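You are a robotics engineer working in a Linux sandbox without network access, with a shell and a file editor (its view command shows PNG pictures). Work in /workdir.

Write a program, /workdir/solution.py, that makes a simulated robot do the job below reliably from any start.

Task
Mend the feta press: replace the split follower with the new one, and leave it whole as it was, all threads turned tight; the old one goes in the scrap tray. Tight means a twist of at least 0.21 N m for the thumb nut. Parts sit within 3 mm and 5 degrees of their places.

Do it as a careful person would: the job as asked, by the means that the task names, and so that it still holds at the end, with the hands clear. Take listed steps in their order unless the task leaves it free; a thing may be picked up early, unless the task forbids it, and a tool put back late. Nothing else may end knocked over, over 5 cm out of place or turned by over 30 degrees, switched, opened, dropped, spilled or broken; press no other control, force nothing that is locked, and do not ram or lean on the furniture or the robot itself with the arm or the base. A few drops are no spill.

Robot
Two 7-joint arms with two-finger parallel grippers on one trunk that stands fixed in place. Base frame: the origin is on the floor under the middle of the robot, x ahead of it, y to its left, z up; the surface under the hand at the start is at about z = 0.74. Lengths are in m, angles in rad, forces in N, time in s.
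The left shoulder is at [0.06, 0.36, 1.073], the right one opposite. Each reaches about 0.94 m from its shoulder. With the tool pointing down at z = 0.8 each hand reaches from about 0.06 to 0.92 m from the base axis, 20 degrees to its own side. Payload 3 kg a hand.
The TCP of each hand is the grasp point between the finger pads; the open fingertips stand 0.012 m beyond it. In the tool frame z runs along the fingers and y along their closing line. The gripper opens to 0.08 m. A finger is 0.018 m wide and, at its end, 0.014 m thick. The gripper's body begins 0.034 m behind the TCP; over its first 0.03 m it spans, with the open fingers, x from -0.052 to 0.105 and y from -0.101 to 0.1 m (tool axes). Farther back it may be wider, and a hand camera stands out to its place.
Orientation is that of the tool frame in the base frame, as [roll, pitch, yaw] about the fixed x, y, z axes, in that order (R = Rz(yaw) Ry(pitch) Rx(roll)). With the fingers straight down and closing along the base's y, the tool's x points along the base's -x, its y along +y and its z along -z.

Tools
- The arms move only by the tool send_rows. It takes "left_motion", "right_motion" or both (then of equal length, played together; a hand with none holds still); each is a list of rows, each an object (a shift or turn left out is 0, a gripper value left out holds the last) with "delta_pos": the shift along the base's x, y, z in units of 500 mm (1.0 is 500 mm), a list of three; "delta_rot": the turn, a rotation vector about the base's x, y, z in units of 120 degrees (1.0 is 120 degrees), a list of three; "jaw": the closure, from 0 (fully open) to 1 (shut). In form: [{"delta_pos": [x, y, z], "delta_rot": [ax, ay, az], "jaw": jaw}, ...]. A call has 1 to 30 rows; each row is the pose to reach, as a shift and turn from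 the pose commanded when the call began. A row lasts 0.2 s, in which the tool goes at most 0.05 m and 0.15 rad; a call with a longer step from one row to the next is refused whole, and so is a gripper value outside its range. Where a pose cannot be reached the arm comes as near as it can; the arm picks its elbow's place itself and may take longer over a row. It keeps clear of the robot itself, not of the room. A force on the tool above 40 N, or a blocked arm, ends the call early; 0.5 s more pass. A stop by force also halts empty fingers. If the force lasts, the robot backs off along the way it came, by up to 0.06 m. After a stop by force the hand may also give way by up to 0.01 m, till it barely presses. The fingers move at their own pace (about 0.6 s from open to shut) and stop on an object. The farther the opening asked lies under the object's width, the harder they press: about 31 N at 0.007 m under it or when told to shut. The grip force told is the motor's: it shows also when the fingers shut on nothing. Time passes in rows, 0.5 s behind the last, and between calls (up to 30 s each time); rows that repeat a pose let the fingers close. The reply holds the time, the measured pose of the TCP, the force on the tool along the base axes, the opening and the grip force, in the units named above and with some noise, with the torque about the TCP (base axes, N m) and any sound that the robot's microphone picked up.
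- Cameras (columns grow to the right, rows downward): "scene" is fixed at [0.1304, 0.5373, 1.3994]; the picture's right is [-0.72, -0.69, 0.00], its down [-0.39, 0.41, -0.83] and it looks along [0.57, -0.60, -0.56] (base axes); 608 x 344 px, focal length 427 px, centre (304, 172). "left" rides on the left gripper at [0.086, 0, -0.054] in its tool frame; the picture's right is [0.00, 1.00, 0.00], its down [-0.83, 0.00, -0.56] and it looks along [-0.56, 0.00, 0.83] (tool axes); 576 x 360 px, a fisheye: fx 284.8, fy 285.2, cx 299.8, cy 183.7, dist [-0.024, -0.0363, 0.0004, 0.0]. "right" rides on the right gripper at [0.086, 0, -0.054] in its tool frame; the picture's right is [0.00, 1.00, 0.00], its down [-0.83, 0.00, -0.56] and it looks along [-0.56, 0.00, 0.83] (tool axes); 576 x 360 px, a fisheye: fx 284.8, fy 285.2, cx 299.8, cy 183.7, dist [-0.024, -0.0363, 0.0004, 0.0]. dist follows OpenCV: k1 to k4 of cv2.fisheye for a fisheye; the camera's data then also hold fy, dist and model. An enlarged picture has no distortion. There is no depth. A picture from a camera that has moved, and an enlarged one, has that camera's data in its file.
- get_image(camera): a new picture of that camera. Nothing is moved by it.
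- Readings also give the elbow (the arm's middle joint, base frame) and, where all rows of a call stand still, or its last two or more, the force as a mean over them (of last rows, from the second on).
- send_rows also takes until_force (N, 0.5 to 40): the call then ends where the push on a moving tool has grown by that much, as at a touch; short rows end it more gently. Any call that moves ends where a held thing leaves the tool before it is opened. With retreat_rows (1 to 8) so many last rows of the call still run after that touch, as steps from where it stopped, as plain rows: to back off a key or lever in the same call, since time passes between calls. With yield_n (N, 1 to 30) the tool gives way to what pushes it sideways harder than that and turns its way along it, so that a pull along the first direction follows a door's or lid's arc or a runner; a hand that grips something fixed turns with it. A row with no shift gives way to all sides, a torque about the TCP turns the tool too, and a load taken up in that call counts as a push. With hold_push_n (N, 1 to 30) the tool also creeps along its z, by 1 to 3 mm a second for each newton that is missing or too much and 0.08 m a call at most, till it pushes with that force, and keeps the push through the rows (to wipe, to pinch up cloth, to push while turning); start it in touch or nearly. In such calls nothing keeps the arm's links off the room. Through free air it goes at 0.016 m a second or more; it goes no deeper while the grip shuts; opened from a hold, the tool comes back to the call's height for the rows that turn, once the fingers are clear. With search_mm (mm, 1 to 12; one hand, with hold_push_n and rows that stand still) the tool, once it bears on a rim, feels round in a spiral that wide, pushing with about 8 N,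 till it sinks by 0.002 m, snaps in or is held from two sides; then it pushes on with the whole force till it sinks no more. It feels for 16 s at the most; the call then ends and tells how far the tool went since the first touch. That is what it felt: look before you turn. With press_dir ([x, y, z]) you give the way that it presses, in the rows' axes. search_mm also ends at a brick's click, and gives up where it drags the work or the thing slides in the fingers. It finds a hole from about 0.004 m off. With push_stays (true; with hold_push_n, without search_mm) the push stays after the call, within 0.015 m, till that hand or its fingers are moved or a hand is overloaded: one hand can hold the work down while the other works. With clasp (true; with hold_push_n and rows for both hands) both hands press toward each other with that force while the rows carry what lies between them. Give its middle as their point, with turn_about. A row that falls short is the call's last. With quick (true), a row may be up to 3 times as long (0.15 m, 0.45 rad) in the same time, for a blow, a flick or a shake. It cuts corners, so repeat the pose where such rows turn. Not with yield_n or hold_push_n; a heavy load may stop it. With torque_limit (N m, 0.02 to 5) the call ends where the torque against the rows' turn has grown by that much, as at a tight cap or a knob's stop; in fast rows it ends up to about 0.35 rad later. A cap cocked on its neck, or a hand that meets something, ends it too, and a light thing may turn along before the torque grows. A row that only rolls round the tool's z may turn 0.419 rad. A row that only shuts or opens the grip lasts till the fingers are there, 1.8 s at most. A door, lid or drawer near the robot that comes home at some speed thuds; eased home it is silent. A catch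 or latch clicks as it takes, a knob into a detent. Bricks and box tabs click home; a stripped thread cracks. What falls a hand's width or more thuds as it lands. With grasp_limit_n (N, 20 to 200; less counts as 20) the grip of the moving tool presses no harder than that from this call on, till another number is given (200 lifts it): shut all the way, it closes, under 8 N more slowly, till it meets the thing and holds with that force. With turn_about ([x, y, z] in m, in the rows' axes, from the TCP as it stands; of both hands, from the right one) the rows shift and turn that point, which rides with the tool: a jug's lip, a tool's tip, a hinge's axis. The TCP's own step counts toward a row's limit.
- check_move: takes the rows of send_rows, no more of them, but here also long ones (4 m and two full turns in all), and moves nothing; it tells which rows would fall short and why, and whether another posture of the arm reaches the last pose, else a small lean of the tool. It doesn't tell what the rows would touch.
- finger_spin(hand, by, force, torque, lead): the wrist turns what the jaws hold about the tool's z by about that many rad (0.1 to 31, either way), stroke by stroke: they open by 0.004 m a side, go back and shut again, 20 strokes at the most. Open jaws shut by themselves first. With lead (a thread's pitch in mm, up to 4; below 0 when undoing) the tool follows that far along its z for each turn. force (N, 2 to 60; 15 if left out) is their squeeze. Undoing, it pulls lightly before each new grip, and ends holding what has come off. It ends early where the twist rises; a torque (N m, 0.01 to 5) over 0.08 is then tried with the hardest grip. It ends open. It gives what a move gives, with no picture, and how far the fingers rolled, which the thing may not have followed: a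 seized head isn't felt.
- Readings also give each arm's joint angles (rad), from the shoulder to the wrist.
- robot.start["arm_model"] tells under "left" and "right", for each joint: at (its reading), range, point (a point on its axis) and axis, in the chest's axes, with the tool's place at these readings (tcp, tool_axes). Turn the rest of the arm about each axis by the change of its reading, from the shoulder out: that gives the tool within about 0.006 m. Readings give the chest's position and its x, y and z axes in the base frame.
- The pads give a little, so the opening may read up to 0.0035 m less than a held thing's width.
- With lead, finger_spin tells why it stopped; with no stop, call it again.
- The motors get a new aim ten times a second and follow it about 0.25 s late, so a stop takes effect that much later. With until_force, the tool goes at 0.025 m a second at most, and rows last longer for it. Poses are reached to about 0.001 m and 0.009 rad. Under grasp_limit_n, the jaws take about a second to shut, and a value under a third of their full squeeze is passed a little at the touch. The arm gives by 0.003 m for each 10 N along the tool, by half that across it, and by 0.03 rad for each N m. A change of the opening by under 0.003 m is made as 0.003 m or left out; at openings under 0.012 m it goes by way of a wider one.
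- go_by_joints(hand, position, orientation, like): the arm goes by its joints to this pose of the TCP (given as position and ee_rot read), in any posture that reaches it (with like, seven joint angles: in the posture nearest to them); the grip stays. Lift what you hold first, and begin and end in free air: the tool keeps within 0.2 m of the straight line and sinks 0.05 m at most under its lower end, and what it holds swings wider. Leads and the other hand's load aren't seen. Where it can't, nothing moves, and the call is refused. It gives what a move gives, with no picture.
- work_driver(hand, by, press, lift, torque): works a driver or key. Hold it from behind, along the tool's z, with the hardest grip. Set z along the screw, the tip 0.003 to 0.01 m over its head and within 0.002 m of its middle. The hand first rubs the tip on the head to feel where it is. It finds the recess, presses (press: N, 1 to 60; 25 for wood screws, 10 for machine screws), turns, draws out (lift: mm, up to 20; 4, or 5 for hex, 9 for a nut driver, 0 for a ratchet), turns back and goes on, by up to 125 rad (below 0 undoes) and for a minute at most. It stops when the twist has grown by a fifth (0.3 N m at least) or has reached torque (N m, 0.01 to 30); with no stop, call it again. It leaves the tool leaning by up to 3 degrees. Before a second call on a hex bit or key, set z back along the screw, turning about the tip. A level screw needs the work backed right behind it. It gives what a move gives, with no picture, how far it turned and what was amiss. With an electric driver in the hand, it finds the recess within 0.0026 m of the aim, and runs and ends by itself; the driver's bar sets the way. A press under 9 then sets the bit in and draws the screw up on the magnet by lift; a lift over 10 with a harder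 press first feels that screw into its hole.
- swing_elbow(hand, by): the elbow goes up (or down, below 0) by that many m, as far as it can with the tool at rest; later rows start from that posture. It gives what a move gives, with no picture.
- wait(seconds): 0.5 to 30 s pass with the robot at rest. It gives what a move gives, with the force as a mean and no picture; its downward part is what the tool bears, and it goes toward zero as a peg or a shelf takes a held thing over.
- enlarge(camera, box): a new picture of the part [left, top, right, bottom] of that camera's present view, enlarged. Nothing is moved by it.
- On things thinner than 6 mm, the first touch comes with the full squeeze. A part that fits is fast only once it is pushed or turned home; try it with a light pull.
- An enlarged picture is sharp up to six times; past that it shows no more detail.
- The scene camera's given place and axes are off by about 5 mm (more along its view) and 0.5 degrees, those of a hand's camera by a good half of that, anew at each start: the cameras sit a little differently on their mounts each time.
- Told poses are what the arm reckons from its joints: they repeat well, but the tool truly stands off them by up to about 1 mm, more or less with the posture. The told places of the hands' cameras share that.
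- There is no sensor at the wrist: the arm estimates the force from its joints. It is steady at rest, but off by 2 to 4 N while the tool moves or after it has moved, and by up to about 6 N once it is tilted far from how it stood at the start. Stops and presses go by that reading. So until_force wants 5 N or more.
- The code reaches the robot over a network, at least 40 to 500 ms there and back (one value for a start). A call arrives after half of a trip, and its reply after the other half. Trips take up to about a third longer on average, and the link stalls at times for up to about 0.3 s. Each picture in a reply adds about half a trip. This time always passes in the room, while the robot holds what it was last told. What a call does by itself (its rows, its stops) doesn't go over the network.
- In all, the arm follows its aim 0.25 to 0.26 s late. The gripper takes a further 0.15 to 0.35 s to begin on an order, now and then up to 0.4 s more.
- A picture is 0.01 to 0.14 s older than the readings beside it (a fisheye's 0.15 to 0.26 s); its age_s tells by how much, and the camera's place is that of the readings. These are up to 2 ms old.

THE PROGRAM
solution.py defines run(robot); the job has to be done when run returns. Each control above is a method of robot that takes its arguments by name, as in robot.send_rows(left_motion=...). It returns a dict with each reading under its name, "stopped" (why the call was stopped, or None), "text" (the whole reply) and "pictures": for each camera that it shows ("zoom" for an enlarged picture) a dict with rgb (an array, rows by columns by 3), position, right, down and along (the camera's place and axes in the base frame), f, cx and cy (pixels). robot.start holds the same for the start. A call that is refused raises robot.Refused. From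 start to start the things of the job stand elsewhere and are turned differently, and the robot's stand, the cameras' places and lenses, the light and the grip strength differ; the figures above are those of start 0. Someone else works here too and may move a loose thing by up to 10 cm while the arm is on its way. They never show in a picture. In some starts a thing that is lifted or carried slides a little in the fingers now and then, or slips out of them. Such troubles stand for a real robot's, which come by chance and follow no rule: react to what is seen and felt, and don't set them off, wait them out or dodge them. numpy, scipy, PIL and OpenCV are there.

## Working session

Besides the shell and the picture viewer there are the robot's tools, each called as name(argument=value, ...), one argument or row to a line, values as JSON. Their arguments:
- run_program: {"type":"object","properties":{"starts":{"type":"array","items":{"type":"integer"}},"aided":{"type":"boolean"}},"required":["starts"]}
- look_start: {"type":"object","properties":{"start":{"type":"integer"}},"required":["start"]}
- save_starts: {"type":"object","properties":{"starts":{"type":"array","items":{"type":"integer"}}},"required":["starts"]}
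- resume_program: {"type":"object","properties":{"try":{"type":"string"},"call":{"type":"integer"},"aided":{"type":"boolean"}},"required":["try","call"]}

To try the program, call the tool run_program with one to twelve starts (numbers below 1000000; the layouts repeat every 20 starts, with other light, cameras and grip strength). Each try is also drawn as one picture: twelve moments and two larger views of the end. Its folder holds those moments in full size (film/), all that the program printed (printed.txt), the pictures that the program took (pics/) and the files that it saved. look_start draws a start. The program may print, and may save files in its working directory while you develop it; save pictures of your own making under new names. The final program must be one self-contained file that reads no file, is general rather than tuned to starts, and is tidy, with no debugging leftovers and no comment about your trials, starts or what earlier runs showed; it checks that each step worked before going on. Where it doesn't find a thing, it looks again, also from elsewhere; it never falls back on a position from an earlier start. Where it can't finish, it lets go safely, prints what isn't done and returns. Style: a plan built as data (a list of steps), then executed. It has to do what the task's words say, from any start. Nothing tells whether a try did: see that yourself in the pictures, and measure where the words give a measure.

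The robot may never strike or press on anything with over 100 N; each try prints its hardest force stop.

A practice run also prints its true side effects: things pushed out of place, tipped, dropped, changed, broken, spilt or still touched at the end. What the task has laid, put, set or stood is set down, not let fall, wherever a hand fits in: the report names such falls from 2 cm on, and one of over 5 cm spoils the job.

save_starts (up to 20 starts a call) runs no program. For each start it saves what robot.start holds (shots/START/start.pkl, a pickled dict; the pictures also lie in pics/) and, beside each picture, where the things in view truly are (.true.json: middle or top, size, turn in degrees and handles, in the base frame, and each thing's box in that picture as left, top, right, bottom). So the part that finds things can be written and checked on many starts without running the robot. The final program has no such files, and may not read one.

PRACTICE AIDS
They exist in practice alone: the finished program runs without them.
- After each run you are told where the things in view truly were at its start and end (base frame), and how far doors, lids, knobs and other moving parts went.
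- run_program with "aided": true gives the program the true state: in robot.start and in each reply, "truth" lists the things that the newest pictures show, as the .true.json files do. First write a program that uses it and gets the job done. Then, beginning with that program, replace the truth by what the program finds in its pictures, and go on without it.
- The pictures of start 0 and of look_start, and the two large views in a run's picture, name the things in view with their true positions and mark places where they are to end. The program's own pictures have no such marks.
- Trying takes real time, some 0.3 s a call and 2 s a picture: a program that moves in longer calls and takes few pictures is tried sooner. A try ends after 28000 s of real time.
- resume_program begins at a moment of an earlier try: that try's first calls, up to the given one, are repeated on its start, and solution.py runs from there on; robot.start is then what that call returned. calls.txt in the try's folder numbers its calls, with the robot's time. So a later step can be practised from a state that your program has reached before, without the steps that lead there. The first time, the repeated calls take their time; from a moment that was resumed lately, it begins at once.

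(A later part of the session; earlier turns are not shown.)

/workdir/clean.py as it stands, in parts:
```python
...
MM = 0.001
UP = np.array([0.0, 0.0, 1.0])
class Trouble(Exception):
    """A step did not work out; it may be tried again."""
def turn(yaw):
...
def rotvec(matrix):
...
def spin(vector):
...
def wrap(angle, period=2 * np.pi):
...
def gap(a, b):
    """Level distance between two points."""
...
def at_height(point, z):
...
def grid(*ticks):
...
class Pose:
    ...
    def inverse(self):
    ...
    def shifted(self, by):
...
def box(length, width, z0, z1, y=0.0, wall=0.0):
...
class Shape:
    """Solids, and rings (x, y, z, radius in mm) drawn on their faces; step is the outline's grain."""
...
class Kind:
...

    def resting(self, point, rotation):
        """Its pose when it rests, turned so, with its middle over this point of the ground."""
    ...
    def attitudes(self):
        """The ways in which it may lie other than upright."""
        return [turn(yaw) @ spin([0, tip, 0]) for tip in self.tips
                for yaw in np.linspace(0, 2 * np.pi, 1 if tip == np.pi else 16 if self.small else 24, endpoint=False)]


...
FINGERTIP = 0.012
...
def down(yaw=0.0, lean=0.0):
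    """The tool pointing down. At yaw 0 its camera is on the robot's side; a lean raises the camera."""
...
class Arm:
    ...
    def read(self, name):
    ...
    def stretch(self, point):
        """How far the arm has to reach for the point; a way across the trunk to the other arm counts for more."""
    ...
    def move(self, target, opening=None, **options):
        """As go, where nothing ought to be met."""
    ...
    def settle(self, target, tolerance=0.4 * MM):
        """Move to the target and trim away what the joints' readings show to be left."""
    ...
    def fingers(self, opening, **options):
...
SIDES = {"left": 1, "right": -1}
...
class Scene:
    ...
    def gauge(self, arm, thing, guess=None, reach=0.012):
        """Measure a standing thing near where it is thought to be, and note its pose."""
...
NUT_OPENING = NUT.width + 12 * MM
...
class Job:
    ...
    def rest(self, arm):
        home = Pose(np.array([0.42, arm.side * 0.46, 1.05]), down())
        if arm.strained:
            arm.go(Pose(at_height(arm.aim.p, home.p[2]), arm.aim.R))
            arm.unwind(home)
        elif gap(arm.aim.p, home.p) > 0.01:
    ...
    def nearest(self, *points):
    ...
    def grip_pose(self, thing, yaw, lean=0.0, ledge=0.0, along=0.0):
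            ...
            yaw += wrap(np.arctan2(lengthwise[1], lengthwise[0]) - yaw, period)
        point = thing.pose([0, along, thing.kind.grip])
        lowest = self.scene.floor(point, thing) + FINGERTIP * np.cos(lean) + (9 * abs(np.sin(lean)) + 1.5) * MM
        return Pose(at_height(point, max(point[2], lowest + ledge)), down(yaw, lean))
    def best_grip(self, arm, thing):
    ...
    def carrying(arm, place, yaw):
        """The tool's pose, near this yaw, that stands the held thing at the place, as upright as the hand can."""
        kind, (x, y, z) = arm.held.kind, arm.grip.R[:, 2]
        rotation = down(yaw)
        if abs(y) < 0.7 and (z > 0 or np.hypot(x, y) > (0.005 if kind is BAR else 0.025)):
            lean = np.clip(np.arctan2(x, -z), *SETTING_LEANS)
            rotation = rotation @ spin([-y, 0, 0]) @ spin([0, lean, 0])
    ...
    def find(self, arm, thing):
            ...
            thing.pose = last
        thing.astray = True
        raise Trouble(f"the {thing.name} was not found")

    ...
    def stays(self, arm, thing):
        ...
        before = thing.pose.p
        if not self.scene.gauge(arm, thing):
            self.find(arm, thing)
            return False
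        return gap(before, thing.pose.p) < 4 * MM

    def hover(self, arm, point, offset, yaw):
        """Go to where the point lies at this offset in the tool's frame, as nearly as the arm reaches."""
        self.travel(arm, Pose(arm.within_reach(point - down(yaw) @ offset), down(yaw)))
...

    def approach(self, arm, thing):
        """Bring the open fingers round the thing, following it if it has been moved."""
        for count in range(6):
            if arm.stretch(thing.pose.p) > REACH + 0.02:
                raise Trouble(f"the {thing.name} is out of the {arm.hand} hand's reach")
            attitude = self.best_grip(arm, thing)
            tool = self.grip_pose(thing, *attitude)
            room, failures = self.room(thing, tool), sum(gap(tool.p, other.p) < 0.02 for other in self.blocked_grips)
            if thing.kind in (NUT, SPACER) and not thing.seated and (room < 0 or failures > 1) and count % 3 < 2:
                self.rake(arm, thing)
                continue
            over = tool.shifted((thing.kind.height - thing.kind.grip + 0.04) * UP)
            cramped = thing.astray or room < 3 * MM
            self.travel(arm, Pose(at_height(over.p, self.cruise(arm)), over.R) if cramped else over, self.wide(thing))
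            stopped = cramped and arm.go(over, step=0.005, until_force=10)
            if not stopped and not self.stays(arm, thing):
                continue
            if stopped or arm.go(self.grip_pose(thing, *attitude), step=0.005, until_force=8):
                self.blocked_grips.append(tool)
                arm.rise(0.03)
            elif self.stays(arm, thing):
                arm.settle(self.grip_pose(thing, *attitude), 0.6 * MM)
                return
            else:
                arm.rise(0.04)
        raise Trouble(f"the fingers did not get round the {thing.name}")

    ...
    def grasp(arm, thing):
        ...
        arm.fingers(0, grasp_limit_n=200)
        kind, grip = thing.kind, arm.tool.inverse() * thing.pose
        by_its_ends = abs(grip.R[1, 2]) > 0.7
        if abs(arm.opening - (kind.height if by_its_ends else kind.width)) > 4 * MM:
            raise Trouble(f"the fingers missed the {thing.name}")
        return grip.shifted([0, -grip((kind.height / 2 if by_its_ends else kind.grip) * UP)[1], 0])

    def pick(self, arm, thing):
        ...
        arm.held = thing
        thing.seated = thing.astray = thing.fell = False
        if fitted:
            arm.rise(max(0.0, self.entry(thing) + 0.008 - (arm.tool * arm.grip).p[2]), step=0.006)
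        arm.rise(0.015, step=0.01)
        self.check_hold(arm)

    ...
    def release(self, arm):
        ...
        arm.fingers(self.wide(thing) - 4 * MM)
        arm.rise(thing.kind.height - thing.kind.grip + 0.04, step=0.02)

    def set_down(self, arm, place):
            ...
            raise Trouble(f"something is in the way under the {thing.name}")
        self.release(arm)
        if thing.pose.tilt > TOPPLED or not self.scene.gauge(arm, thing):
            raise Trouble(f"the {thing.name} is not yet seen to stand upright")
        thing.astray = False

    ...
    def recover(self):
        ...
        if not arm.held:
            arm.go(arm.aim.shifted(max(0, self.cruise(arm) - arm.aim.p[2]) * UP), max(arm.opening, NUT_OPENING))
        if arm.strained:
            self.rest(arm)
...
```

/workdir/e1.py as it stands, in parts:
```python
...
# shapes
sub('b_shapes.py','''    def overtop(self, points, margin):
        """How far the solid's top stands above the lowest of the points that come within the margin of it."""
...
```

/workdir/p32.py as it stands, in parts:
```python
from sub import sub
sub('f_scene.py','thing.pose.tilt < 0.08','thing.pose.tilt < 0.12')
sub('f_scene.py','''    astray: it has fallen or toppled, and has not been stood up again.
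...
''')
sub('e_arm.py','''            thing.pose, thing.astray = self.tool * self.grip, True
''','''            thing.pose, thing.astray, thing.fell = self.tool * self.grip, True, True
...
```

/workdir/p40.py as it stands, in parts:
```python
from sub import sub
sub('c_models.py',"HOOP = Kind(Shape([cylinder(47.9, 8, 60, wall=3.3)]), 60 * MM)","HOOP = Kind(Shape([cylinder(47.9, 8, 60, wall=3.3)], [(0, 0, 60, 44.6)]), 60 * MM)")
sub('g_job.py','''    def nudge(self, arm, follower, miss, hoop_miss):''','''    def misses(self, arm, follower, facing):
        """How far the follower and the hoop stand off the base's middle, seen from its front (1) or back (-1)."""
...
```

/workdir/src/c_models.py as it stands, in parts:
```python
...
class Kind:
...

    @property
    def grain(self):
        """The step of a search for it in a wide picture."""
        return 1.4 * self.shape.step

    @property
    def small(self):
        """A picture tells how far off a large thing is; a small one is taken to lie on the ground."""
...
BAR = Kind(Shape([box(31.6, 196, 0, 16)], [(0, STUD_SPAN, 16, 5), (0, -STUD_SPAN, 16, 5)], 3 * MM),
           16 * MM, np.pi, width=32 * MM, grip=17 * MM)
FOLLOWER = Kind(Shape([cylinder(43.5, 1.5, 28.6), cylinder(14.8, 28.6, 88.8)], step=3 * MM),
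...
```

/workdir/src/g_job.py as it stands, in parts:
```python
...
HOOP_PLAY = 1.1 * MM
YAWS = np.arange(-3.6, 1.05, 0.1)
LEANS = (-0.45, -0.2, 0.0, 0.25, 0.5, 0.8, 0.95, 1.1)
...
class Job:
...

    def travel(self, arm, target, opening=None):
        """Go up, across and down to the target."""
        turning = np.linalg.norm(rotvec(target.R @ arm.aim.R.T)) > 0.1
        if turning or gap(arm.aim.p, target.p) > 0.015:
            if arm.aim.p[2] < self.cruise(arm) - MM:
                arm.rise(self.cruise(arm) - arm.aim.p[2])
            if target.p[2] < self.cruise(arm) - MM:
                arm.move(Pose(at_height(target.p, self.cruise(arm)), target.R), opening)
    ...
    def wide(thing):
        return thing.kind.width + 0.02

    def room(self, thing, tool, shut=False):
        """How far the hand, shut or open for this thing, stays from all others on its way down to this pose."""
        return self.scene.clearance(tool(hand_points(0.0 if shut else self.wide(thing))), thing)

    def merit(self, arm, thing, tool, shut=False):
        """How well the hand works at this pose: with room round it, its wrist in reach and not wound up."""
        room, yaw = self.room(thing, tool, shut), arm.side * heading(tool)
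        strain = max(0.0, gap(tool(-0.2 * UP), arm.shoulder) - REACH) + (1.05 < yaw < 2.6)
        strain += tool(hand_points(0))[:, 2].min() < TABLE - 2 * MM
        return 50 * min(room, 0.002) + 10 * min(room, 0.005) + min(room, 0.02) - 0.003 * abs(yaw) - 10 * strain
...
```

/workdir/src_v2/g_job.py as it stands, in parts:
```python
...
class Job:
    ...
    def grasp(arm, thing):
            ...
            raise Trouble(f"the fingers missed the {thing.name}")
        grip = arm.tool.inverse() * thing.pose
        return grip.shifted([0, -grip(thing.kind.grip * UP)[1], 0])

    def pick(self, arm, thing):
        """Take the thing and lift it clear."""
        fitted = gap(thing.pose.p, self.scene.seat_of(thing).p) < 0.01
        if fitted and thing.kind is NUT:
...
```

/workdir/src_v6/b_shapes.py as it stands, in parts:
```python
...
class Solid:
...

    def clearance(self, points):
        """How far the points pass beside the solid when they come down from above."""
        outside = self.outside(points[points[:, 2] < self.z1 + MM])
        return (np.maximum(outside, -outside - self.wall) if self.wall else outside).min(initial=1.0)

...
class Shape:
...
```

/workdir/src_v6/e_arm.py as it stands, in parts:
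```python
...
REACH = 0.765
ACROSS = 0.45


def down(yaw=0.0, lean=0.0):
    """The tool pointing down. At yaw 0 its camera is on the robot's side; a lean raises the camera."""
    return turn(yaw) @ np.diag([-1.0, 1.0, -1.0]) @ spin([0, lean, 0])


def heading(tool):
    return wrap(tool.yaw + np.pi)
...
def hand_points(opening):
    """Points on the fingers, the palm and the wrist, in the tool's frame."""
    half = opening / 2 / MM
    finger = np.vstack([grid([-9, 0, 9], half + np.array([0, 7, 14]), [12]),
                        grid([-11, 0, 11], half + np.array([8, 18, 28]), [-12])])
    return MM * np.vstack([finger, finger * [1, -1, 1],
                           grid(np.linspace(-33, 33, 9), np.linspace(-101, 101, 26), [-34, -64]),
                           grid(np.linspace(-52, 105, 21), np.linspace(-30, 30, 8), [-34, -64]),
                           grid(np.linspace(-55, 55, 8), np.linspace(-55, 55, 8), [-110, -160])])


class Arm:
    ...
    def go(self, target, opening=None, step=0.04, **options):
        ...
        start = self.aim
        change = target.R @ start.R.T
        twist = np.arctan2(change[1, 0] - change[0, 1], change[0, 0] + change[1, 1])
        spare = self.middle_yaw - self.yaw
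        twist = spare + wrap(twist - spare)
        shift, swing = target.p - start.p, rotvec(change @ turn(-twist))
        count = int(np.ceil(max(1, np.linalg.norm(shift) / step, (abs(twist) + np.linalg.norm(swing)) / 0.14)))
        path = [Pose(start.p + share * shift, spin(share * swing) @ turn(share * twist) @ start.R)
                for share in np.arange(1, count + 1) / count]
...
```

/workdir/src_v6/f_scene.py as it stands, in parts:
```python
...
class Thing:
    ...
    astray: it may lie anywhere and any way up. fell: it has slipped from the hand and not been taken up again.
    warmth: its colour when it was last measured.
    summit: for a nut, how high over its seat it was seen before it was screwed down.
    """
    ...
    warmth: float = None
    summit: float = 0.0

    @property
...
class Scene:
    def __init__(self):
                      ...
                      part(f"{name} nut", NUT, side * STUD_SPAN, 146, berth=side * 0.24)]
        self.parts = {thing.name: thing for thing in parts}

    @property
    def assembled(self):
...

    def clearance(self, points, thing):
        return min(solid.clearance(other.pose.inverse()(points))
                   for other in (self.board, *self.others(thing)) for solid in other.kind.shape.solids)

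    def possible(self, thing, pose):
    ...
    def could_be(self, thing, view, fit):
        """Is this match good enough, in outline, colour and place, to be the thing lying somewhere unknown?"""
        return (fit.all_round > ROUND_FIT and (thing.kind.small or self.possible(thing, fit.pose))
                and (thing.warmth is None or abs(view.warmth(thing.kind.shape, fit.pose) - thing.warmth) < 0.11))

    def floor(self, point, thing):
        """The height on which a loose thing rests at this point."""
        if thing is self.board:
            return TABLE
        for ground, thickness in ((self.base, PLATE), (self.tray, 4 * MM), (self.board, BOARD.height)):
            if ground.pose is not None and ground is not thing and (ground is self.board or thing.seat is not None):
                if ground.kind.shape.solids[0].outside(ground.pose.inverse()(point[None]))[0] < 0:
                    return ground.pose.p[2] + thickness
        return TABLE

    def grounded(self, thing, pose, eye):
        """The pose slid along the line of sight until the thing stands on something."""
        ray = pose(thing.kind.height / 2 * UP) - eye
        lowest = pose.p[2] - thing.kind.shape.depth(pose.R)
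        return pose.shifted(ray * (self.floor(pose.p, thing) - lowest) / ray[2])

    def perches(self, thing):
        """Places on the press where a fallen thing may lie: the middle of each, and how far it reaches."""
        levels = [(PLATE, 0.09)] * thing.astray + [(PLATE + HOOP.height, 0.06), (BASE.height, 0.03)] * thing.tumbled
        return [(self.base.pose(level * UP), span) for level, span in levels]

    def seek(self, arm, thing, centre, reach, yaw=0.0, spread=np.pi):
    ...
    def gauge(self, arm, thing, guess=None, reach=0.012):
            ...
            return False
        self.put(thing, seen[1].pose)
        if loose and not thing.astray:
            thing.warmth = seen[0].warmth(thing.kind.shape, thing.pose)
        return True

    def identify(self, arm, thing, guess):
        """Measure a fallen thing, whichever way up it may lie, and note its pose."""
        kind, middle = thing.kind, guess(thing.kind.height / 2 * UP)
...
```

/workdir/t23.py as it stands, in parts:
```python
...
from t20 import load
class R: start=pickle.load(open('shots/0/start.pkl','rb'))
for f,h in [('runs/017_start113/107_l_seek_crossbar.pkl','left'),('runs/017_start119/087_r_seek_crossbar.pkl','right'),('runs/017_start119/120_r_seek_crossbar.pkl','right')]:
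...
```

View /workdir/v/hand_back.png

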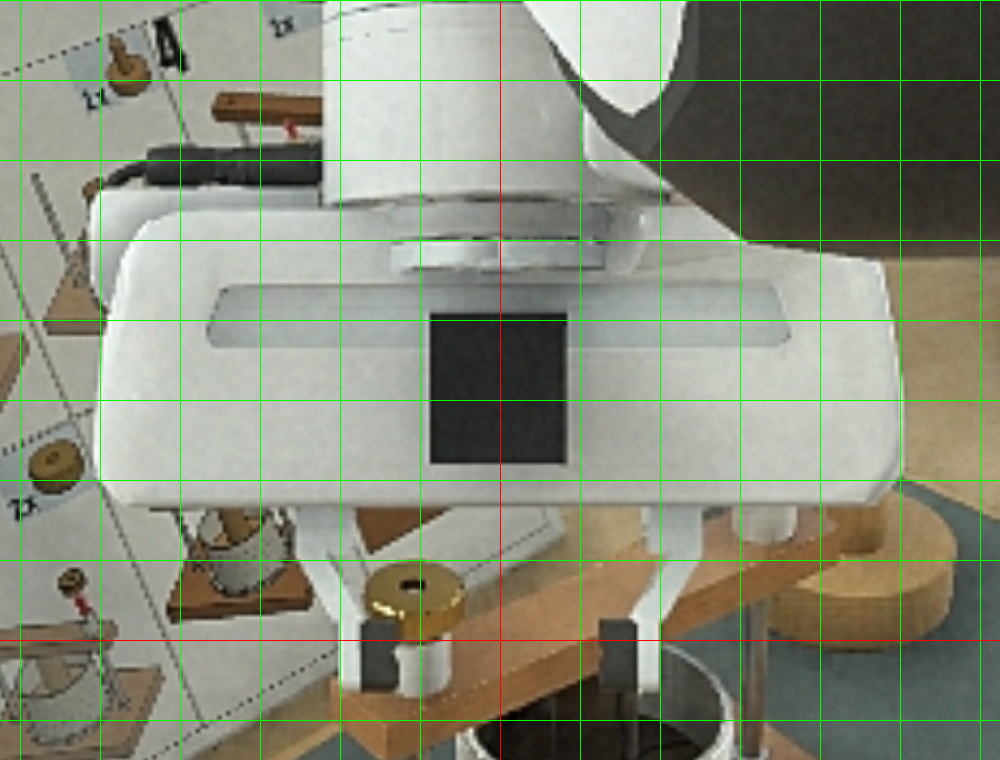

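```bash
cd /workdir && cp -r src src_v7 && cat > p50.py <<'EOF'
from sub import sub
sub('b_shapes.py','''    def clearance(self, points):
        """How far the points pass beside the solid when they come down from above."""
        outside = self.outside(points[points[:, 2] < self.z1 + MM])
''','''    def clearance(self, points, from_above):
        """How far the points lie beside the solid; those beneath it count if they have come from above."""
        outside = self.outside(points[(points[:, 2] < self.z1 + MM) & (from_above | (points[:, 2] > self.z0 - 3 * MM))])
''')
sub('c_models.py','''    @property
    def small(self):''','''    @property
    def standoff(self):
        """How far from its grip the hand stands clear of it."""
        return self.height - self.grip + 0.04

    @property
    def small(self):''')
sub('c_models.py','''width=32 * MM, grip=17 * MM)''','''width=32 * MM, grip=17 * MM, tips=(np.pi / 2,))''')
sub('e_arm.py','''    """Points on the fingers, the palm and the wrist, in the tool's frame."""
    half = opening / 2 / MM
    finger = np.vstack([grid([-9, 0, 9], half + np.array([0, 7, 14]), [12]),
                        grid([-11, 0, 11], half + np.array([8, 18, 28]), [-12])])
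    return MM * np.vstack([finger, finger * [1, -1, 1],
                           grid(np.linspace(-33, 33, 9), np.linspace(-101, 101, 26), [-34, -64]),
                           grid(np.linspace(-52, 105, 21), np.linspace(-30, 30, 8), [-34, -64]),
                           grid(np.linspace(-55, 55, 8), np.linspace(-55, 55, 8), [-110, -160])])
''','''    """Points on the hand, in the tool's frame."""
    finger = np.vstack([grid([-9, 0, 9], [0, 7, 14], [12]), grid([-10, 0, 10], [5, 13, 21], [-10]),
                        grid([-11, 0, 11], [11, 19, 27], [-20])]) + [0, opening / 2 / MM, 0]
    return MM * np.vstack([finger, finger * [1, -1, 1], HAND_BODY])
''')
sub('e_arm.py','''ACROSS = 0.45
''','''ACROSS = 0.45
MIDDLE_YAW = -1.27
PALM = [grid(np.linspace(-x, x, count), np.linspace(-101, 101, 26), [z])
        for x, count, z in ((21, 6, -34), (24, 2, -52), (27, 2, -70), (30, 2, -88), (32, 2, -106))]
BOSS = grid([-52, -42, -32], np.linspace(-17, 17, 5), [-44, -62, -81])
CAMERA = grid(np.linspace(36, 108, 10), np.linspace(-14, 14, 4), [-48, -81])
WRIST = grid(np.linspace(-48, 48, 8), np.linspace(-60, 60, 10), [-110, -145, -180])
HAND_BODY = np.vstack([*PALM, BOSS, CAMERA, WRIST])
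''')
sub('e_arm.py','''        change = target.R @ start.R.T
        twist = np.arctan2(change[1, 0] - change[0, 1], change[0, 0] + change[1, 1])
        spare = self.middle_yaw - self.yaw
        twist = spare + wrap(twist - spare)
        shift, swing = target.p - start.p, rotvec(change @ turn(-twist))
''','''        twist = wrap(heading(target) - self.side * MIDDLE_YAW) - wrap(heading(start) - self.side * MIDDLE_YAW)
        shift, swing = target.p - start.p, rotvec(start.R.T @ turn(-twist) @ target.R)
''')
sub('e_arm.py','''spin(share * swing) @ turn(share * twist) @ start.R)''','''turn(share * twist) @ start.R @ spin(share * swing))''')

sub('f_scene.py','''    warmth: its colour when it was last measured.
''','''    warmth: its colour when it was last measured. doubts: places where it seemed to lie, but not from close by.
''')
sub('f_scene.py','''    summit: float = 0.0
''','''    doubts: list = field(default_factory=list)
    summit: float = 0.0
''')
sub('f_scene.py','''        self.parts = {thing.name: thing for thing in parts}
''','''        self.parts = {thing.name: thing for thing in parts}
        self.bar = self.parts["crossbar"]
''')
sub('f_scene.py','''    def clearance(self, points, thing):
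        return min(solid.clearance(other.pose.inverse()(points))
                   for other in (self.board, *self.others(thing)) for solid in other.kind.shape.solids)
''','''    def clearance(self, points, thing, from_above=True):
        return min(solid.clearance(own, from_above) for other in (self.board, *self.others(thing))
                   for own in [other.pose.inverse()(points)] for solid in other.kind.shape.solids)

    def way_out(self, tool):
        """The way in which the hand comes and leaves: upright, or along its fingers where the crossbar overhangs."""
        return -tool.R[:, 2] if self.bar.seated and tool.tilt < np.pi - 0.18 else UP
''')
sub('f_scene.py','''        return (fit.all_round > ROUND_FIT and (thing.kind.small or self.possible(thing, fit.pose))
''','''        return (fit.all_round > ROUND_FIT and (thing.kind.small or self.possible(thing, fit.pose))
                and sum(gap(fit.pose(thing.kind.height / 2 * UP), place) < 0.02 for place in thing.doubts) < 2
''')
sub('f_scene.py','''        """The height on which a loose thing rests at this point."""
        if thing is self.board:
            return TABLE
        for ground, thickness in ((self.base, PLATE), (self.tray, 4 * MM), (self.board, BOARD.height)):
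            if ground.pose is not None and ground is not thing and (ground is self.board or thing.seat is not None):
                if ground.kind.shape.solids[0].outside(ground.pose.inverse()(point[None]))[0] < 0:
                    return ground.pose.p[2] + thickness
        return TABLE
''','''        """The height of what lies beneath this point of a loose thing."""
        grounds = [(self.bar, BAR.height), (self.base, PLATE), (self.tray, 4 * MM)] * (thing.seat is not None)
        for ground, thickness in (*grounds, (self.board, BOARD.height)):
            if ground.pose is not None and ground is not thing:
                own = ground.pose.inverse()(point[None])
                if ground.kind.shape.solids[0].outside(own)[0] < 4 * MM and own[0, 2] > thickness - 5 * MM:
                    return ground.pose.p[2] + thickness
        return TABLE
''')
sub('f_scene.py','''        ray = pose(thing.kind.height / 2 * UP) - eye
        lowest = pose.p[2] - thing.kind.shape.depth(pose.R)
        return pose.shifted(ray * (self.floor(pose.p, thing) - lowest) / ray[2])
''','''        middle, lowest = pose(thing.kind.height / 2 * UP), pose.p[2] - thing.kind.shape.depth(pose.R)
        return pose.shifted((middle - eye) * (self.floor(middle, thing) - lowest) / (middle - eye)[2])
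''')
sub('f_scene.py','''        levels = [(PLATE, 0.09)] * thing.astray + [(PLATE + HOOP.height, 0.06), (BASE.height, 0.03)] * thing.tumbled
        return [(self.base.pose(level * UP), span) for level, span in levels]
''','''        levels = [(PLATE, (0.09, 0.12))] + [(self.bar.seat[2] + BAR.height, (0.06, 0.09))] * self.bar.seated
        levels += [(PLATE + HOOP.height, 0.06), (BASE.height, 0.03)] * thing.tumbled
        return [(self.base.pose(level * UP), span) for level, span in levels if thing.astray]
''')
sub('f_scene.py','''        self.put(thing, seen[1].pose)
        return True

    def gauge_held''','''        self.put(thing, seen[1].pose)
        if kind is SPACER and thing.pose.tilt > TOPPLED:
            flipped = thing.pose * Pose(kind.height * UP, spin([0, np.pi, 0]))
            thing.pose = max(thing.pose, flipped, key=lambda pose: self.clearance(pose([kind.height * UP]), thing))
        return True

    def gauge_held''')

sub('g_job.py','''YAWS = np.arange(-3.6, 1.05, 0.1)''','''YAWS = np.arange(-3.6, 1.75, 0.1)''')
sub('g_job.py','''    def travel(self, arm, target, opening=None):
        """Go up, across and down to the target."""
        turning = np.linalg.norm(rotvec(target.R @ arm.aim.R.T)) > 0.1
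        if turning or gap(arm.aim.p, target.p) > 0.015:
            if arm.aim.p[2] < self.cruise(arm) - MM:
                arm.rise(self.cruise(arm) - arm.aim.p[2])
''','''    def climb(self, arm):
        """Go up to that height, by the way on which the hand has come."""
        way = self.scene.way_out(arm.aim)
        if way is not UP and arm.aim.p[2] < self.scene.top - 0.1:
            arm.go(arm.aim.shifted(0.04 * way), step=0.01)
        if arm.aim.p[2] < self.cruise(arm) - MM:
            arm.rise(self.cruise(arm) - arm.aim.p[2])

    def travel(self, arm, target, opening=None):
        """Go up, across and down to the target."""
        turning = np.linalg.norm(rotvec(target.R @ arm.aim.R.T)) > 0.1
        if turning or gap(arm.aim.p, target.p) > 0.015:
            self.climb(arm)
''')
sub('g_job.py','''        return thing.kind.width + 0.02

    def room(self, thing, tool, shut=False):
        """How far the hand, shut or open for this thing, stays from all others on its way down to this pose."""
        return self.scene.clearance(tool(hand_points(0.0 if shut else self.wide(thing))), thing)

    def merit(self, arm, thing, tool, shut=False):
        """How well the hand works at this pose: with room round it, its wrist in reach and not wound up."""
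        room, yaw = self.room(thing, tool, shut), arm.side * heading(tool)
        strain = max(0.0, gap(tool(-0.2 * UP), arm.shoulder) - REACH) + (1.05 < yaw < 2.6)
''','''        return thing.kind.width + (0.012 if thing.fell and thing.kind.small else 0.02)

    def room(self, thing, tool):
        """How far the hand, open for this thing, stays from all others on its way to this pose."""
        points, way = tool(hand_points(self.wide(thing))), self.scene.way_out(tool)
        if way is UP:
            return self.scene.clearance(points, thing)
        *run_in, start = [points + share * thing.kind.standoff * way for share in np.linspace(0, 1, 4)]
        return min(self.scene.clearance(np.vstack(run_in), thing, False), self.scene.clearance(start, thing))

    def merit(self, arm, thing, tool):
        """How well the hand works at this pose: with room round it, its wrist in reach and not wound up."""
        room, yaw = self.room(thing, tool), arm.side * heading(tool)
        wound = 1.05 + 0.7 * (tool.R[2, 0] > 0.2) < yaw < 2.6
        strain = max(0.0, gap(tool(-0.2 * UP), arm.shoulder) - REACH) + wound
''')
EOF
PYTHONPATH=. python3 p50.py && sh build.sh clean; grep -n "def best_grip" -A16 src/g_job.py; grep -rn "base.pose\b" runs/018_start44/log.txt | head -2; for s in 0 1 2 3 4 5 6 7; do python3 - <<EOF
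import json,glob
T={}
for f in glob.glob('shots/$s/**/*.true.json',recursive=True):
    d=json.load(open(f)); d=d if isinstance(d,list) else d.get('things',d)
    for t in d: T[t['name']]=t
print({k:(T[k]['centre'][:2],T[k]['yaw']) for k in ('press board','press base','scrap tray','new follower','press leaflet') if k in T})
EOF
done
```

```text
1539 solution.py
109:    def best_grip(self, arm, thing):
110-        """The attitude to take the thing at: low, midway and along its axis, as far as there is room for that."""
111-        def merit(attitude):
112-            tool = self.grip_pose(thing, *attitude)
113-            askew = np.arccos(np.clip(-tool.R[:, 2] @ thing.pose.R[:, 2], -1, 1))
114-            failures = sum(gap(tool.p, failed.p) < 0.02 and tool.p[2] < failed.p[2] + 5 * MM
115-                           and np.linalg.norm(rotvec(tool.R @ failed.R.T)) < 0.3 for failed in self.blocked_grips)
116-            return self.merit(arm, thing, tool) - 0.1 * askew - 0.1 * failures - 15 * attitude[2] - abs(attitude[3])
117-
118-        yaws = np.unique([round(heading(self.grip_pose(thing, arm.side * yaw)), 4) for yaw in YAWS])
119-        leans, ledges = ([0.0], [0.0]) if thing.seated else (LEANS, [0.0, BOARD.height])
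120-        holds = BAR_HOLDS if thing.kind is BAR and not thing.seated else [0.0]
121-        return max(grid(yaws, leans, ledges, holds), key=merit)
122-
123-    @staticmethod
124-    def carrying(arm, place, yaw):
125-        """The tool's pose, near this yaw, that stands the held thing at the place, as upright as the hand can."""
{'press board': ([0.648, -0.005], -90.0), 'press base': ([0.636, -0.04], -100.0), 'scrap tray': ([0.687, 0.25], -90.0), 'new follower': ([0.684, -0.253], 167.0), 'press leaflet': ([0.901, -0.003], -89.0)}
{'press board': ([0.59, 0.069], -90.0), 'press base': ([0.55, 0.136], -89.0), 'scrap tray': ([0.632, 0.324], -90.0), 'new follower': ([0.574, -0.155], -120.0)}
{'press board': ([0.677, -0.021], -88.0), 'press base': ([0.689, 0.029], -95.0), 'new follower': ([0.678, -0.21], 14.0)}
{'press board': ([0.624, 0.043], -86.0), 'press base': ([0.651, 0.048], -100.0), 'scrap tray': ([0.649, 0.3], -86.0), 'new follower': ([0.633, -0.145], 31.0)}
{'press board': ([0.638, -0.027], -90.0), 'press base': ([0.623, 0.015], -74.0), 'new follower': ([0.642, -0.184], -40.0)}
{'press board': ([0.595, -0.086], -89.0), 'press base': ([0.58, -0.038], -73.0), 'scrap tray': ([0.628, 0.169], -89.0), 'new follower': ([0.572, -0.277], 63.0), 'press leaflet': ([0.85, -0.056], -91.0)}
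{'press base': ([0.607, 0.071], -92.0), 'scrap tray': ([0.631, 0.261], -89.0), 'new follower': ([0.546, -0.175], -69.0)}
{'press board': ([0.599, -0.038], -89.0), 'press base': ([0.604, -0.05], -70.0), 'scrap tray': ([0.636, 0.218], -89.0), 'new follower': ([0.56, -0.232], 1.0)}
```

```bash
cd /workdir && cat > p51.py <<'EOF'
from sub import sub
import re
s=open('src/g_job.py').read()
a=s.index('    def approach(self'); b=s.index('    @staticmethod\n    def grasp')
s=s[:a]+'''    def approach(self, arm, thing):
        """Bring the open fingers round the thing, following it if it has been moved."""
        for _ in range(6):
            if arm.stretch(thing.pose.p) > REACH + 0.02:
                raise Trouble(f"the {thing.name} is out of the {arm.hand} hand's reach")
            attitude = self.best_grip(arm, thing)
            tool = self.grip_pose(thing, *attitude)
            over, stopped = tool.shifted(thing.kind.standoff * self.scene.way_out(tool)), None
            if thing.astray or self.room(thing, tool) < 3 * MM:
                self.climb(arm)
                stopped = (arm.go(Pose(at_height(over.p, self.cruise(arm)), over.R), self.wide(thing))
                           or arm.go(over, step=0.005, until_force=10))
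            else:
                self.travel(arm, over, self.wide(thing))
            if not stopped and not self.stays(arm, thing):
                continue
            if stopped or arm.go(self.grip_pose(thing, *attitude), step=0.005, until_force=8):
                self.blocked_grips.append(tool)
                self.climb(arm)
            elif self.stays(arm, thing):
                return arm.settle(self.grip_pose(thing, *attitude), 0.6 * MM)
            else:
                self.climb(arm)
        raise Trouble(f"the fingers did not get round the {thing.name}")

'''+s[b:]
open('src/g_job.py','w').write(s)
sub('g_job.py','''        point = thing.pose([0, along, thing.kind.grip])
''','''        point = thing.pose([0, along, thing.kind.hold(down(yaw).T @ thing.pose.R)[0]])
''')
sub('g_job.py','''        kind, grip = thing.kind, arm.tool.inverse() * thing.pose
        by_its_ends = abs(grip.R[1, 2]) > 0.7
        if abs(arm.opening - (kind.height if by_its_ends else kind.width)) > 4 * MM:
            raise Trouble(f"the fingers missed the {thing.name}")
        return grip.shifted([0, -grip((kind.height / 2 if by_its_ends else kind.grip) * UP)[1], 0])
''','''        grip = arm.tool.inverse() * thing.pose
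        height, width = thing.kind.hold(grip.R)
        if abs(arm.opening - width) > 4 * MM:
            raise Trouble(f"the fingers missed the {thing.name}")
        return grip.shifted([0, -grip(height * UP)[1], 0])
''')
sub('c_models.py','''    def resting(self''','''    def hold(self, rotation):
        """Where along its axis it is held and how wide it is there, when it is turned so in the tool's frame."""
        return (self.height / 2, self.height) if abs(rotation[1, 2]) > 0.7 else (self.grip, self.width)

    def resting(self''')
sub('c_models.py','''        return [turn(yaw) @ spin([0, tip, 0]) for tip in self.tips
                for yaw in np.linspace(0, 2 * np.pi, 1 if tip == np.pi else 16 if self.small else 24, endpoint=False)]
''','''        yaws = np.linspace(0, self.period or 2 * np.pi, 16 if self.small else 24, endpoint=False)
        return [turn(yaw) @ spin([0, tip, 0]) for tip in self.tips for yaw in (yaws if tip < np.pi else [0.0])]
''')
sub('f_scene.py','''Pose(kind.height * UP, spin([0, np.pi, 0]))''','''Pose(kind.height * UP, spin([np.pi, 0, 0]))''')
sub('g_job.py','''        kind, (x, y, z) = arm.held.kind, arm.grip.R[:, 2]
        rotation = down(yaw)
        if abs(y) < 0.7 and (z > 0 or np.hypot(x, y) > (0.005 if kind is BAR else 0.025)):
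''','''        kind, rotation = arm.held.kind, down(yaw)
        x, y, z = arm.grip.R[:, 2] if abs(arm.grip.R[1, 2]) < 0.7 else -arm.grip.R[:, 0]
        if z > 0 or np.hypot(x, y) > (0.005 if kind is BAR else 0.025):
''')
sub('g_job.py','''            return self.merit(arm, thing, tool) - 0.1 * askew - 0.1 * failures - 15 * attitude[2] - abs(attitude[3])
''','''            return self.merit(arm, thing, tool) - 0.1 * askew - 0.1 * failures - np.abs(attitude) @ [0, 0.01, 15, 1]
''')
sub('g_job.py','''        thing.seated = thing.astray = thing.fell = False
''','''        thing.seated, thing.astray, thing.fell, thing.doubts = False, False, False, []
''')
sub('g_job.py','''        arm.rise(0.015, step=0.01)
        self.check_hold''','''        arm.move(arm.aim.shifted(0.015 * self.scene.way_out(arm.aim)), step=0.01)
        self.check_hold''')
sub('g_job.py','''        arm.rise(thing.kind.height - thing.kind.grip + 0.04, step=0.02)
''','''        arm.rise(thing.kind.standoff, step=0.02)

    @staticmethod
    def topple(arm, bar):
        """Push over the bar that stands on its narrow side, with one of the open fingers near its upper edge."""
        arm.move(Pose(bar.middle + (8 * MM + FINGERTIP) * UP, arm.aim.R), step=0.01)
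        arm.go(arm.aim.shifted(0.04 * arm.aim.R[:, 1]), step=3 * MM, until_force=10)
''')
sub('g_job.py','''        self.release(arm)
        if thing.pose.tilt > TOPPLED or not''','''        self.release(arm)
        if thing.kind is BAR and thing.pose.tilt > 1.0:
            self.topple(arm, thing)
        if thing.pose.tilt > TOPPLED or not''')
sub('g_job.py','''        if not self.scene.gauge(arm, thing):
            self.find(arm, thing)
            return False
''','''        if not self.scene.gauge(arm, thing):
            if thing.astray:
                thing.doubts.append(thing.middle)
                self.blocked_grips.append(Pose(thing.middle + 0.02 * UP, arm.aim.R))
            self.find(arm, thing)
            return False
''')
sub('g_job.py','''        thing.astray = True
        raise Trouble(f"the {thing.name} was not found")''','''        thing.astray, thing.doubts = True, []
        raise Trouble(f"the {thing.name} was not found")''')
sub('g_job.py','''            arm.go(arm.aim.shifted(max(0, self.cruise(arm) - arm.aim.p[2]) * UP), max(arm.opening, NUT_OPENING))
        if arm.strained:''','''            arm.fingers(max(arm.opening, NUT_OPENING))
        if arm.strained:''')
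sub('g_job.py','''        if arm.strained:
            arm.go(Pose(at_height(arm.aim.p, home.p[2]), arm.aim.R))
''','''        if arm.strained:
            self.climb(arm, home.p[2])
''')
sub('g_job.py','''    def climb(self, arm):
        """Go up to that height, by the way on which the hand has come."""
        way = self.scene.way_out(arm.aim)
        if way is not UP and arm.aim.p[2] < self.scene.top - 0.1:
            arm.go(arm.aim.shifted(0.04 * way), step=0.01)
        if arm.aim.p[2] < self.cruise(arm) - MM:
            arm.rise(self.cruise(arm) - arm.aim.p[2])
''','''    def climb(self, arm, height=None):
        """Go up to cruising height, or to this one, by the way on which the hand has come."""
        way, height = self.scene.way_out(arm.aim), height or self.cruise(arm)
        if way is not UP and arm.aim.p[2] < self.scene.top - 0.1:
            arm.go(arm.aim.shifted(0.04 * way), step=0.01)
        stopped = arm.aim.p[2] < height - MM and arm.go(Pose(at_height(arm.aim.p, height), arm.aim.R))
        if stopped and arm.aim.p[2] < self.scene.top:
            raise Trouble(f"the {arm.hand} hand was stopped on its way up: {stopped}")
''')
sub('f_scene.py','''        return min(solid.clearance(own, from_above) for other in (self.board, *self.others(thing))
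                   for own in [other.pose.inverse()(points)] for solid in other.kind.shape.solids)
''','''        obstacles = [(BACKDROP, self.board.pose)] + [(t.kind.shape, t.pose) for t in (self.board, *self.others(thing))]
        return min(solid.clearance(own, from_above)
                   for shape, pose in obstacles for own in [pose.inverse()(points)] for solid in shape.solids)
''')
s=open('src/c_models.py').read()
s+='''# The room behind the board that the hands leave to the slanting leaflet, in the board's frame.
BACKDROP = Shape([replace(box(200, 560, 0, top), centre=np.array([front + 100, 0]) * MM)
                  for front, top in ((160, 50), (195, 100), (230, 150), (265, 265))])
'''
open('src/c_models.py','w').write(s)
EOF
PYTHONPATH=. python3 p51.py && sh build.sh clean
cat > t31.py <<'EOF'
import pickle,sys,time,numpy as np
from clean import *
class R: start=pickle.load(open('shots/0/start.pkl','rb'))
L=[((.648,-.005),(.636,-.04,-10),(.687,.25),(.684,-.253)),((.59,.069),(.55,.136,1),(.632,.324),(.574,-.155)),((.624,.043),(.651,.048,-10),(.649,.3),(.633,-.145)),
   ((.595,-.086),(.58,-.038,17),(.628,.169),(.572,-.277)),((.599,-.038),(.604,-.05,20),(.636,.218),(.56,-.232)),((.677,-.021),(.689,.029,-5),(.70,.235),(.678,-.21))]
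rng=np.random.default_rng(int(sys.argv[1]))
for k in range(int(sys.argv[2])):
    b,p,t,f=L[k%6]; j=Job(R); sc=j.scene
    sc.board.pose=Pose(np.array([*b,.74])); sc.put(sc.base,Pose(np.array([p[0],p[1],.749]),turn(np.radians(p[2])))); sc.tray.pose=Pose(np.array([*t,.749])); sc.parts['new follower'].pose=Pose(np.array([*f,.749]))
    side=rng.choice(['left','right']); kind=rng.choice(['nut','spacer']); th=sc.parts[f'{side} {kind}']
    if kind=='spacer':
        for n in SIDES: sc.parts[n+' nut'].seated=False; sc.parts[n+' nut'].pose=Pose(np.array([.35,.3*SIDES[n],.74]))
    th.seated=False; th.astray=th.fell=True
    while True:
        q=np.array([rng.uniform(-.11,.09),SIDES[side]*rng.uniform(0,.14),.03]); w=sc.base.pose(q); tip=rng.choice([0,np.pi,np.pi,.95] if kind=='nut' else [0,np.pi/2,np.pi/2])
        pose=th.kind.resting(at_height(w,sc.floor(w,th)),turn(rng.uniform(0,7))@spin([0,tip,0]))
        pts=pose(th.kind.shape.points); pts=pts[pts[:,2]>pts[:,2].min()+.002]
        if sc.clearance(pts,th,False)>0: break
    th.pose=pose
    if kind=='spacer' and tip:
        fl=th.pose*Pose(.02*UP,spin([np.pi,0,0])); th.pose=max(th.pose,fl,key=lambda pose: sc.clearance(pose([.02*UP]),th))
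    arm=j.nearest(w); t0=time.time(); at=j.best_grip(arm,th); tool=j.grip_pose(th,*at)
    print(k%6,side,kind,'tip %.1f'%tip,np.round(q[:2]*1000).astype(int),'z',round(sc.floor(w,th)*1000),arm.hand[0],np.round(at[:3]*[arm.side,1,1],2),'room %.1f merit %.2f'%(1000*j.room(th,tool),j.merit(arm,th,tool)),'%.1fs'%(time.time()-t0),'BAD'*(j.room(th,tool)<.0005),flush=True)
EOF
(python3 t31.py 1 40 > o1.txt &  python3 t31.py 2 40 > o2.txt; wait); cat o1.txt o2.txt | sort -k1,1n
```

```text
1533 solution.pyTraceback (most recent call last):
  File "/workdir/t31.py", line 23, in <module>
    print(k%6,side,kind,'tip %.1f'%tip,np.round(q[:2]*1000).astype(int),'z',round(sc.floor(w,th)*1000),arm.hand[0],np.round(at[:3]*[arm.side,1,1],2),'room %.1f merit %.2f'%(1000*j.room(th,tool),j.merit(arm,th,tool)),'%.1fs'%(time.time()-t0),'BAD'*(j.room(th,tool)<.0005),flush=True)
                                                                                                                                                                                                                                                 ~~~~~^^~~~~~~~~~~~~~~~~~~~~~~
TypeError: can't multiply sequence by non-int of type 'numpy.bool'
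Traceback (most recent call last):
  File "/workdir/t31.py", line 23, in <module>
    print(k%6,side,kind,'tip %.1f'%tip,np.round(q[:2]*1000).astype(int),'z',round(sc.floor(w,th)*1000),arm.hand[0],np.round(at[:3]*[arm.side,1,1],2),'room %.1f merit %.2f'%(1000*j.room(th,tool),j.merit(arm,th,tool)),'%.1fs'%(time.time()-t0),'BAD'*(j.room(th,tool)<.0005),flush=True)
                                                                                                                                                                                                                                                 ~~~~~^^~~~~~~~~~~~~~~~~~~~~~~
TypeError: can't multiply sequence by non-int of type 'numpy.bool'
```

```bash
cd /workdir && sed -i "s/'BAD'\*(j.room(th,tool)<.0005)/'BAD'*bool(j.room(th,tool)<.0005)/" t31.py; (python3 t31.py 1 40 > o1.txt &  python3 t31.py 2 40 > o2.txt; wait); cat o1.txt o2.txt | sort -k1,1n
```

```text
0 left nut tip 3.1 [67 44] z 769 r [-3.  -0.2  0. ] room 6.7 merit 0.09 1.8s 
0 left spacer tip 0.0 [56 70] z 769 l [-2.4  -0.45  0.  ] room 8.3 merit 0.15 1.8s 
0 left spacer tip 0.0 [83 32] z 749 r [-2.8  0.   0. ] room 0.1 merit -0.00 1.9s BAD
0 left spacer tip 1.6 [-78 133] z 749 l [-1.14 -0.2   0.  ] room 20.9 merit 0.17 0.2s 
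0 left spacer tip 1.6 [54 96] z 769 l [1.34 0.8  0.  ] room 15.2 merit 0.16 0.1s 
0 left spacer tip 1.6 [80 20] z 749 r [0.96 0.25 0.  ] room -10.8 merit -0.66 0.1s BAD
0 right nut tip 0.0 [  69 -134] z 749 r [-2.2  0.   0. ] room 4.8 merit 0.15 2.0s 
0 right nut tip 0.9 [ 42 -84] z 769 r [ 3.   -0.45  0.  ] room -1.6 merit -0.10 0.1s BAD
0 right nut tip 3.1 [ -68 -116] z 749 r [2.68 0.95 0.  ] room 3.3 merit 0.13 2.0s 
0 right nut tip 3.1 [-107  -69] z 749 r [-2.8   0.95  0.  ] room 21.0 merit 0.16 2.0s 
0 right nut tip 3.1 [-55 -92] z 769 r [2.68 1.1  0.  ] room 33.4 merit 0.16 1.9s 
0 right spacer tip 0.0 [ -11 -128] z 749 r [-1.6  -0.45  0.  ] room 8.6 merit 0.15 2.0s 
0 right spacer tip 0.0 [-69 -36] z 769 r [ 0.  -0.2  0. ] room 12.2 merit 0.16 1.8s 
0 right spacer tip 0.0 [-97 -26] z 749 r [0.6 0.  0. ] room 5.5 merit 0.15 2.0s 
1 left nut tip 0.9 [-23  84] z 769 l [0.46 0.95 0.  ] room -14.8 merit -0.91 0.2s BAD
1 left nut tip 3.1 [-34 102] z 769 l [2.68 1.1  0.  ] room 19.8 merit 0.16 1.8s 
1 left spacer tip 0.0 [-20 134] z 749 l [-0.6 -0.2  0. ] room 2.3 merit 0.12 2.1s 
1 left spacer tip 0.0 [-91 135] z 749 l [-0.2  0.   0. ] room 21.3 merit 0.17 1.9s 
1 left spacer tip 1.6 [-16  82] z 769 l [2.81 1.1  0.  ] room 1.9 merit 0.11 0.1s 
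1 left spacer tip 1.6 [85 86] z 749 l [-2.93 -0.2   0.  ] room -0.8 merit -0.06 0.2s BAD
1 right nut tip 0.0 [ -51 -130] z 749 l [-1.6   0.25  0.  ] room 16.8 merit 0.16 2.0s 
1 right nut tip 3.1 [ 40 -62] z 769 l [-0.6   0.95  0.  ] room 5.3 merit 0.15 1.8s 
1 right spacer tip 0.0 [  62 -123] z 749 l [-1.4   0.25  0.  ] room 12.3 merit 0.16 1.8s 
1 right spacer tip 1.6 [ 24 -59] z 769 l [-0.28  1.1   0.  ] room -12.0 merit -0.73 0.1s BAD
1 right spacer tip 1.6 [ 56 -57] z 769 l [-0.87  0.8   0.  ] room 17.2 merit 0.16 0.1s 
1 right spacer tip 1.6 [-67 -14] z 769 l [-2.87  0.8   0.  ] room -2.5 merit -0.16 0.2s BAD
1 right spacer tip 1.6 [-83 -71] z 749 l [0.78 0.   0.  ] room -9.5 merit -0.58 0.1s BAD
1 right spacer tip 1.6 [83 -2] z 749 l [-2.76  0.    0.  ] room -1.9 merit -0.12 0.1s BAD
2 left nut tip 0.0 [-49 140] z 749 l [-1.8 -0.2  0. ] room 15.6 merit 0.16 2.0s 
2 left nut tip 0.9 [-99 137] z 749 l [-1.59  0.    0.  ] room 16.1 merit 0.16 0.2s 
2 left nut tip 0.9 [41 75] z 769 l [-2.34 -0.45  0.  ] room -12.0 merit -0.74 0.1s BAD
2 left nut tip 3.1 [-33  63] z 769 l [1.7 1.1 0. ] room -3.3 merit -0.21 1.8s BAD
2 left spacer tip 0.0 [ 19 101] z 769 l [1.5  0.95 0.01] room 5.1 merit 0.15 1.7s 
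2 left spacer tip 1.6 [ 24 118] z 749 l [-1.41 -0.2   0.  ] room -2.8 merit -0.18 0.2s BAD
2 left spacer tip 1.6 [68 34] z 769 l [-0.41  0.    0.  ] room -14.9 merit -0.91 0.2s BAD
2 right nut tip 0.9 [ 44 -74] z 769 r [-2.04 -0.45  0.  ] room 1.4 merit 0.08 0.1s 
2 right nut tip 3.1 [-84 -54] z 749 l [2.98 0.8  0.  ] room 3.1 merit 0.13 1.8s 
2 right spacer tip 0.0 [ -19 -126] z 749 r [-1.2 -0.2  0. ] room -3.6 merit -0.22 1.8s BAD
2 right spacer tip 0.0 [ 27 -55] z 769 r [1.   0.8  0.01] room -4.5 merit -0.28 1.8s BAD
2 right spacer tip 1.6 [ -56 -100] z 769 r [-0.09 -0.45  0.  ] room 15.1 merit 0.16 0.1s 
2 right spacer tip 1.6 [ 43 -98] z 769 r [0.51 0.8  0.01] room -4.7 merit -0.46 0.1s BAD
2 right spacer tip 1.6 [-61 -84] z 769 r [-3.05  1.1   0.  ] room 27.8 merit 0.16 0.1s 
3 left nut tip 0.9 [-100   55] z 749 r [2.62 0.95 0.  ] room 17.4 merit 0.16 0.2s 
3 left nut tip 0.9 [-13 137] z 749 l [0.45 0.5  0.  ] room -1.5 merit -0.09 0.2s BAD
3 left nut tip 0.9 [-87  16] z 749 r [-0.64  0.    0.  ] room -3.5 merit -0.22 0.1s BAD
3 left nut tip 3.1 [-51 119] z 749 l [-1.2  -0.45  0.  ] room 6.4 merit 0.15 2.2s 
3 left nut tip 3.1 [-97  24] z 749 r [2.88 0.95 0.  ] room 15.6 merit 0.16 1.9s 
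3 left nut tip 3.1 [23 64] z 769 l [1.1 1.1 0. ] room -1.6 merit -0.10 1.9s BAD
3 left nut tip 3.1 [82 99] z 749 l [-1.8   0.    0.01] room 2.0 merit 0.12 1.9s 
3 left spacer tip 1.6 [-36  67] z 769 l [3.13 0.95 0.  ] room -0.3 merit -0.03 0.1s BAD
3 left spacer tip 1.6 [-89  28] z 749 r [-3.05  0.95  0.  ] room 4.0 merit 0.14 0.2s 
3 right nut tip 0.9 [-58 -37] z 769 r [-0.68 -0.45  0.  ] room 2.3 merit 0.12 0.1s 
3 right nut tip 0.9 [-67 -90] z 769 r [-0.46 -0.2   0.  ] room 5.4 merit 0.15 0.1s 
3 right nut tip 3.1 [ -13 -125] z 749 r [-1.9  -0.45  0.  ] room 10.3 merit 0.15 2.1s 
3 right spacer tip 0.0 [-87  -3] z 749 r [-0.3  -0.45  0.  ] room 9.0 merit 0.16 1.9s 
3 right spacer tip 1.6 [  11 -135] z 749 r [-1.88 -0.45  0.  ] room 9.9 merit 0.15 0.1s 
4 left nut tip 0.0 [ 62 103] z 769 l [-1.8 -0.2  0. ] room 12.2 merit 0.16 2.1s 
4 left nut tip 3.1 [-20  68] z 769 l [2.88 1.1  0.  ] room -1.9 merit -0.12 1.9s BAD
4 left spacer tip 0.0 [-80  29] z 749 r [-0.4  0.   0. ] room 0.1 merit 0.01 2.0s BAD
4 left spacer tip 0.0 [35 51] z 769 l [1.3  0.95 0.  ] room 1.9 merit 0.11 1.7s 
4 left spacer tip 1.6 [  2 100] z 769 l [0.7 1.1 0. ] room -1.8 merit -0.11 0.1s BAD
4 left spacer tip 1.6 [-56  36] z 769 r [-2.07  1.1   0.  ] room -3.0 merit -0.19 0.1s BAD
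4 left spacer tip 1.6 [20 85] z 769 l [0.24 0.95 0.  ] room -1.6 merit -0.10 0.1s BAD
4 left spacer tip 1.6 [45 86] z 769 l [0.28 0.8  0.  ] room 5.8 merit 0.15 0.1s 
4 right nut tip 3.1 [ 50 -86] z 769 r [0.8  0.5  0.01] room 3.3 merit 0.13 1.9s 
4 right spacer tip 0.0 [ -14 -125] z 749 r [0.6  0.25 0.  ] room -2.3 merit -0.14 2.1s BAD
4 right spacer tip 0.0 [ -32 -136] z 749 r [-1.2 -0.2  0. ] room 6.7 merit 0.15 1.9s 
4 right spacer tip 1.6 [ 60 -90] z 769 r [-0.47  0.5   0.01] room 4.9 merit 0.02 0.1s 
5 left nut tip 0.0 [-47  81] z 769 l [-0.3  -0.45  0.  ] room 6.9 merit 0.16 1.8s 
5 left nut tip 3.1 [-94  30] z 749 l [3.08 0.95 0.  ] room 12.6 merit 0.15 1.9s 
5 left spacer tip 0.0 [-89   0] z 749 l [-0.1  -0.45  0.  ] room 10.2 merit 0.16 1.8s 
5 left spacer tip 1.6 [-41  94] z 769 l [-1.28 -0.45  0.  ] room 3.7 merit 0.14 0.1s 
5 left spacer tip 1.6 [62 61] z 769 l [3.1 0.  0. ] room -0.9 merit -0.06 0.1s BAD
5 left spacer tip 1.6 [80 21] z 749 l [-2.66  0.    0.  ] room -7.6 merit -0.64 0.1s BAD
5 right nut tip 0.9 [ 40 -80] z 769 r [-2.75 -0.45  0.  ] room -1.4 merit -0.35 0.1s BAD
5 right nut tip 0.9 [-98 -29] z 749 l [-2.34  0.25  0.  ] room 1.3 merit 0.07 0.2s 
5 right nut tip 3.1 [-103  -26] z 749 l [2.98 0.95 0.  ] room 20.7 merit 0.16 2.0s 
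5 right spacer tip 1.6 [ -70 -138] z 749 r [-0.6  0.   0. ] room 12.7 merit 0.16 0.2s 
5 right spacer tip 1.6 [ 61 -83] z 769 r [-2.74 -0.2   0.  ] room 7.5 merit 0.02 0.1s 
5 right spacer tip 1.6 [-105  -94] z 749 r [-2.65  0.95  0.  ] room 19.5 merit 0.16 0.2s 
```

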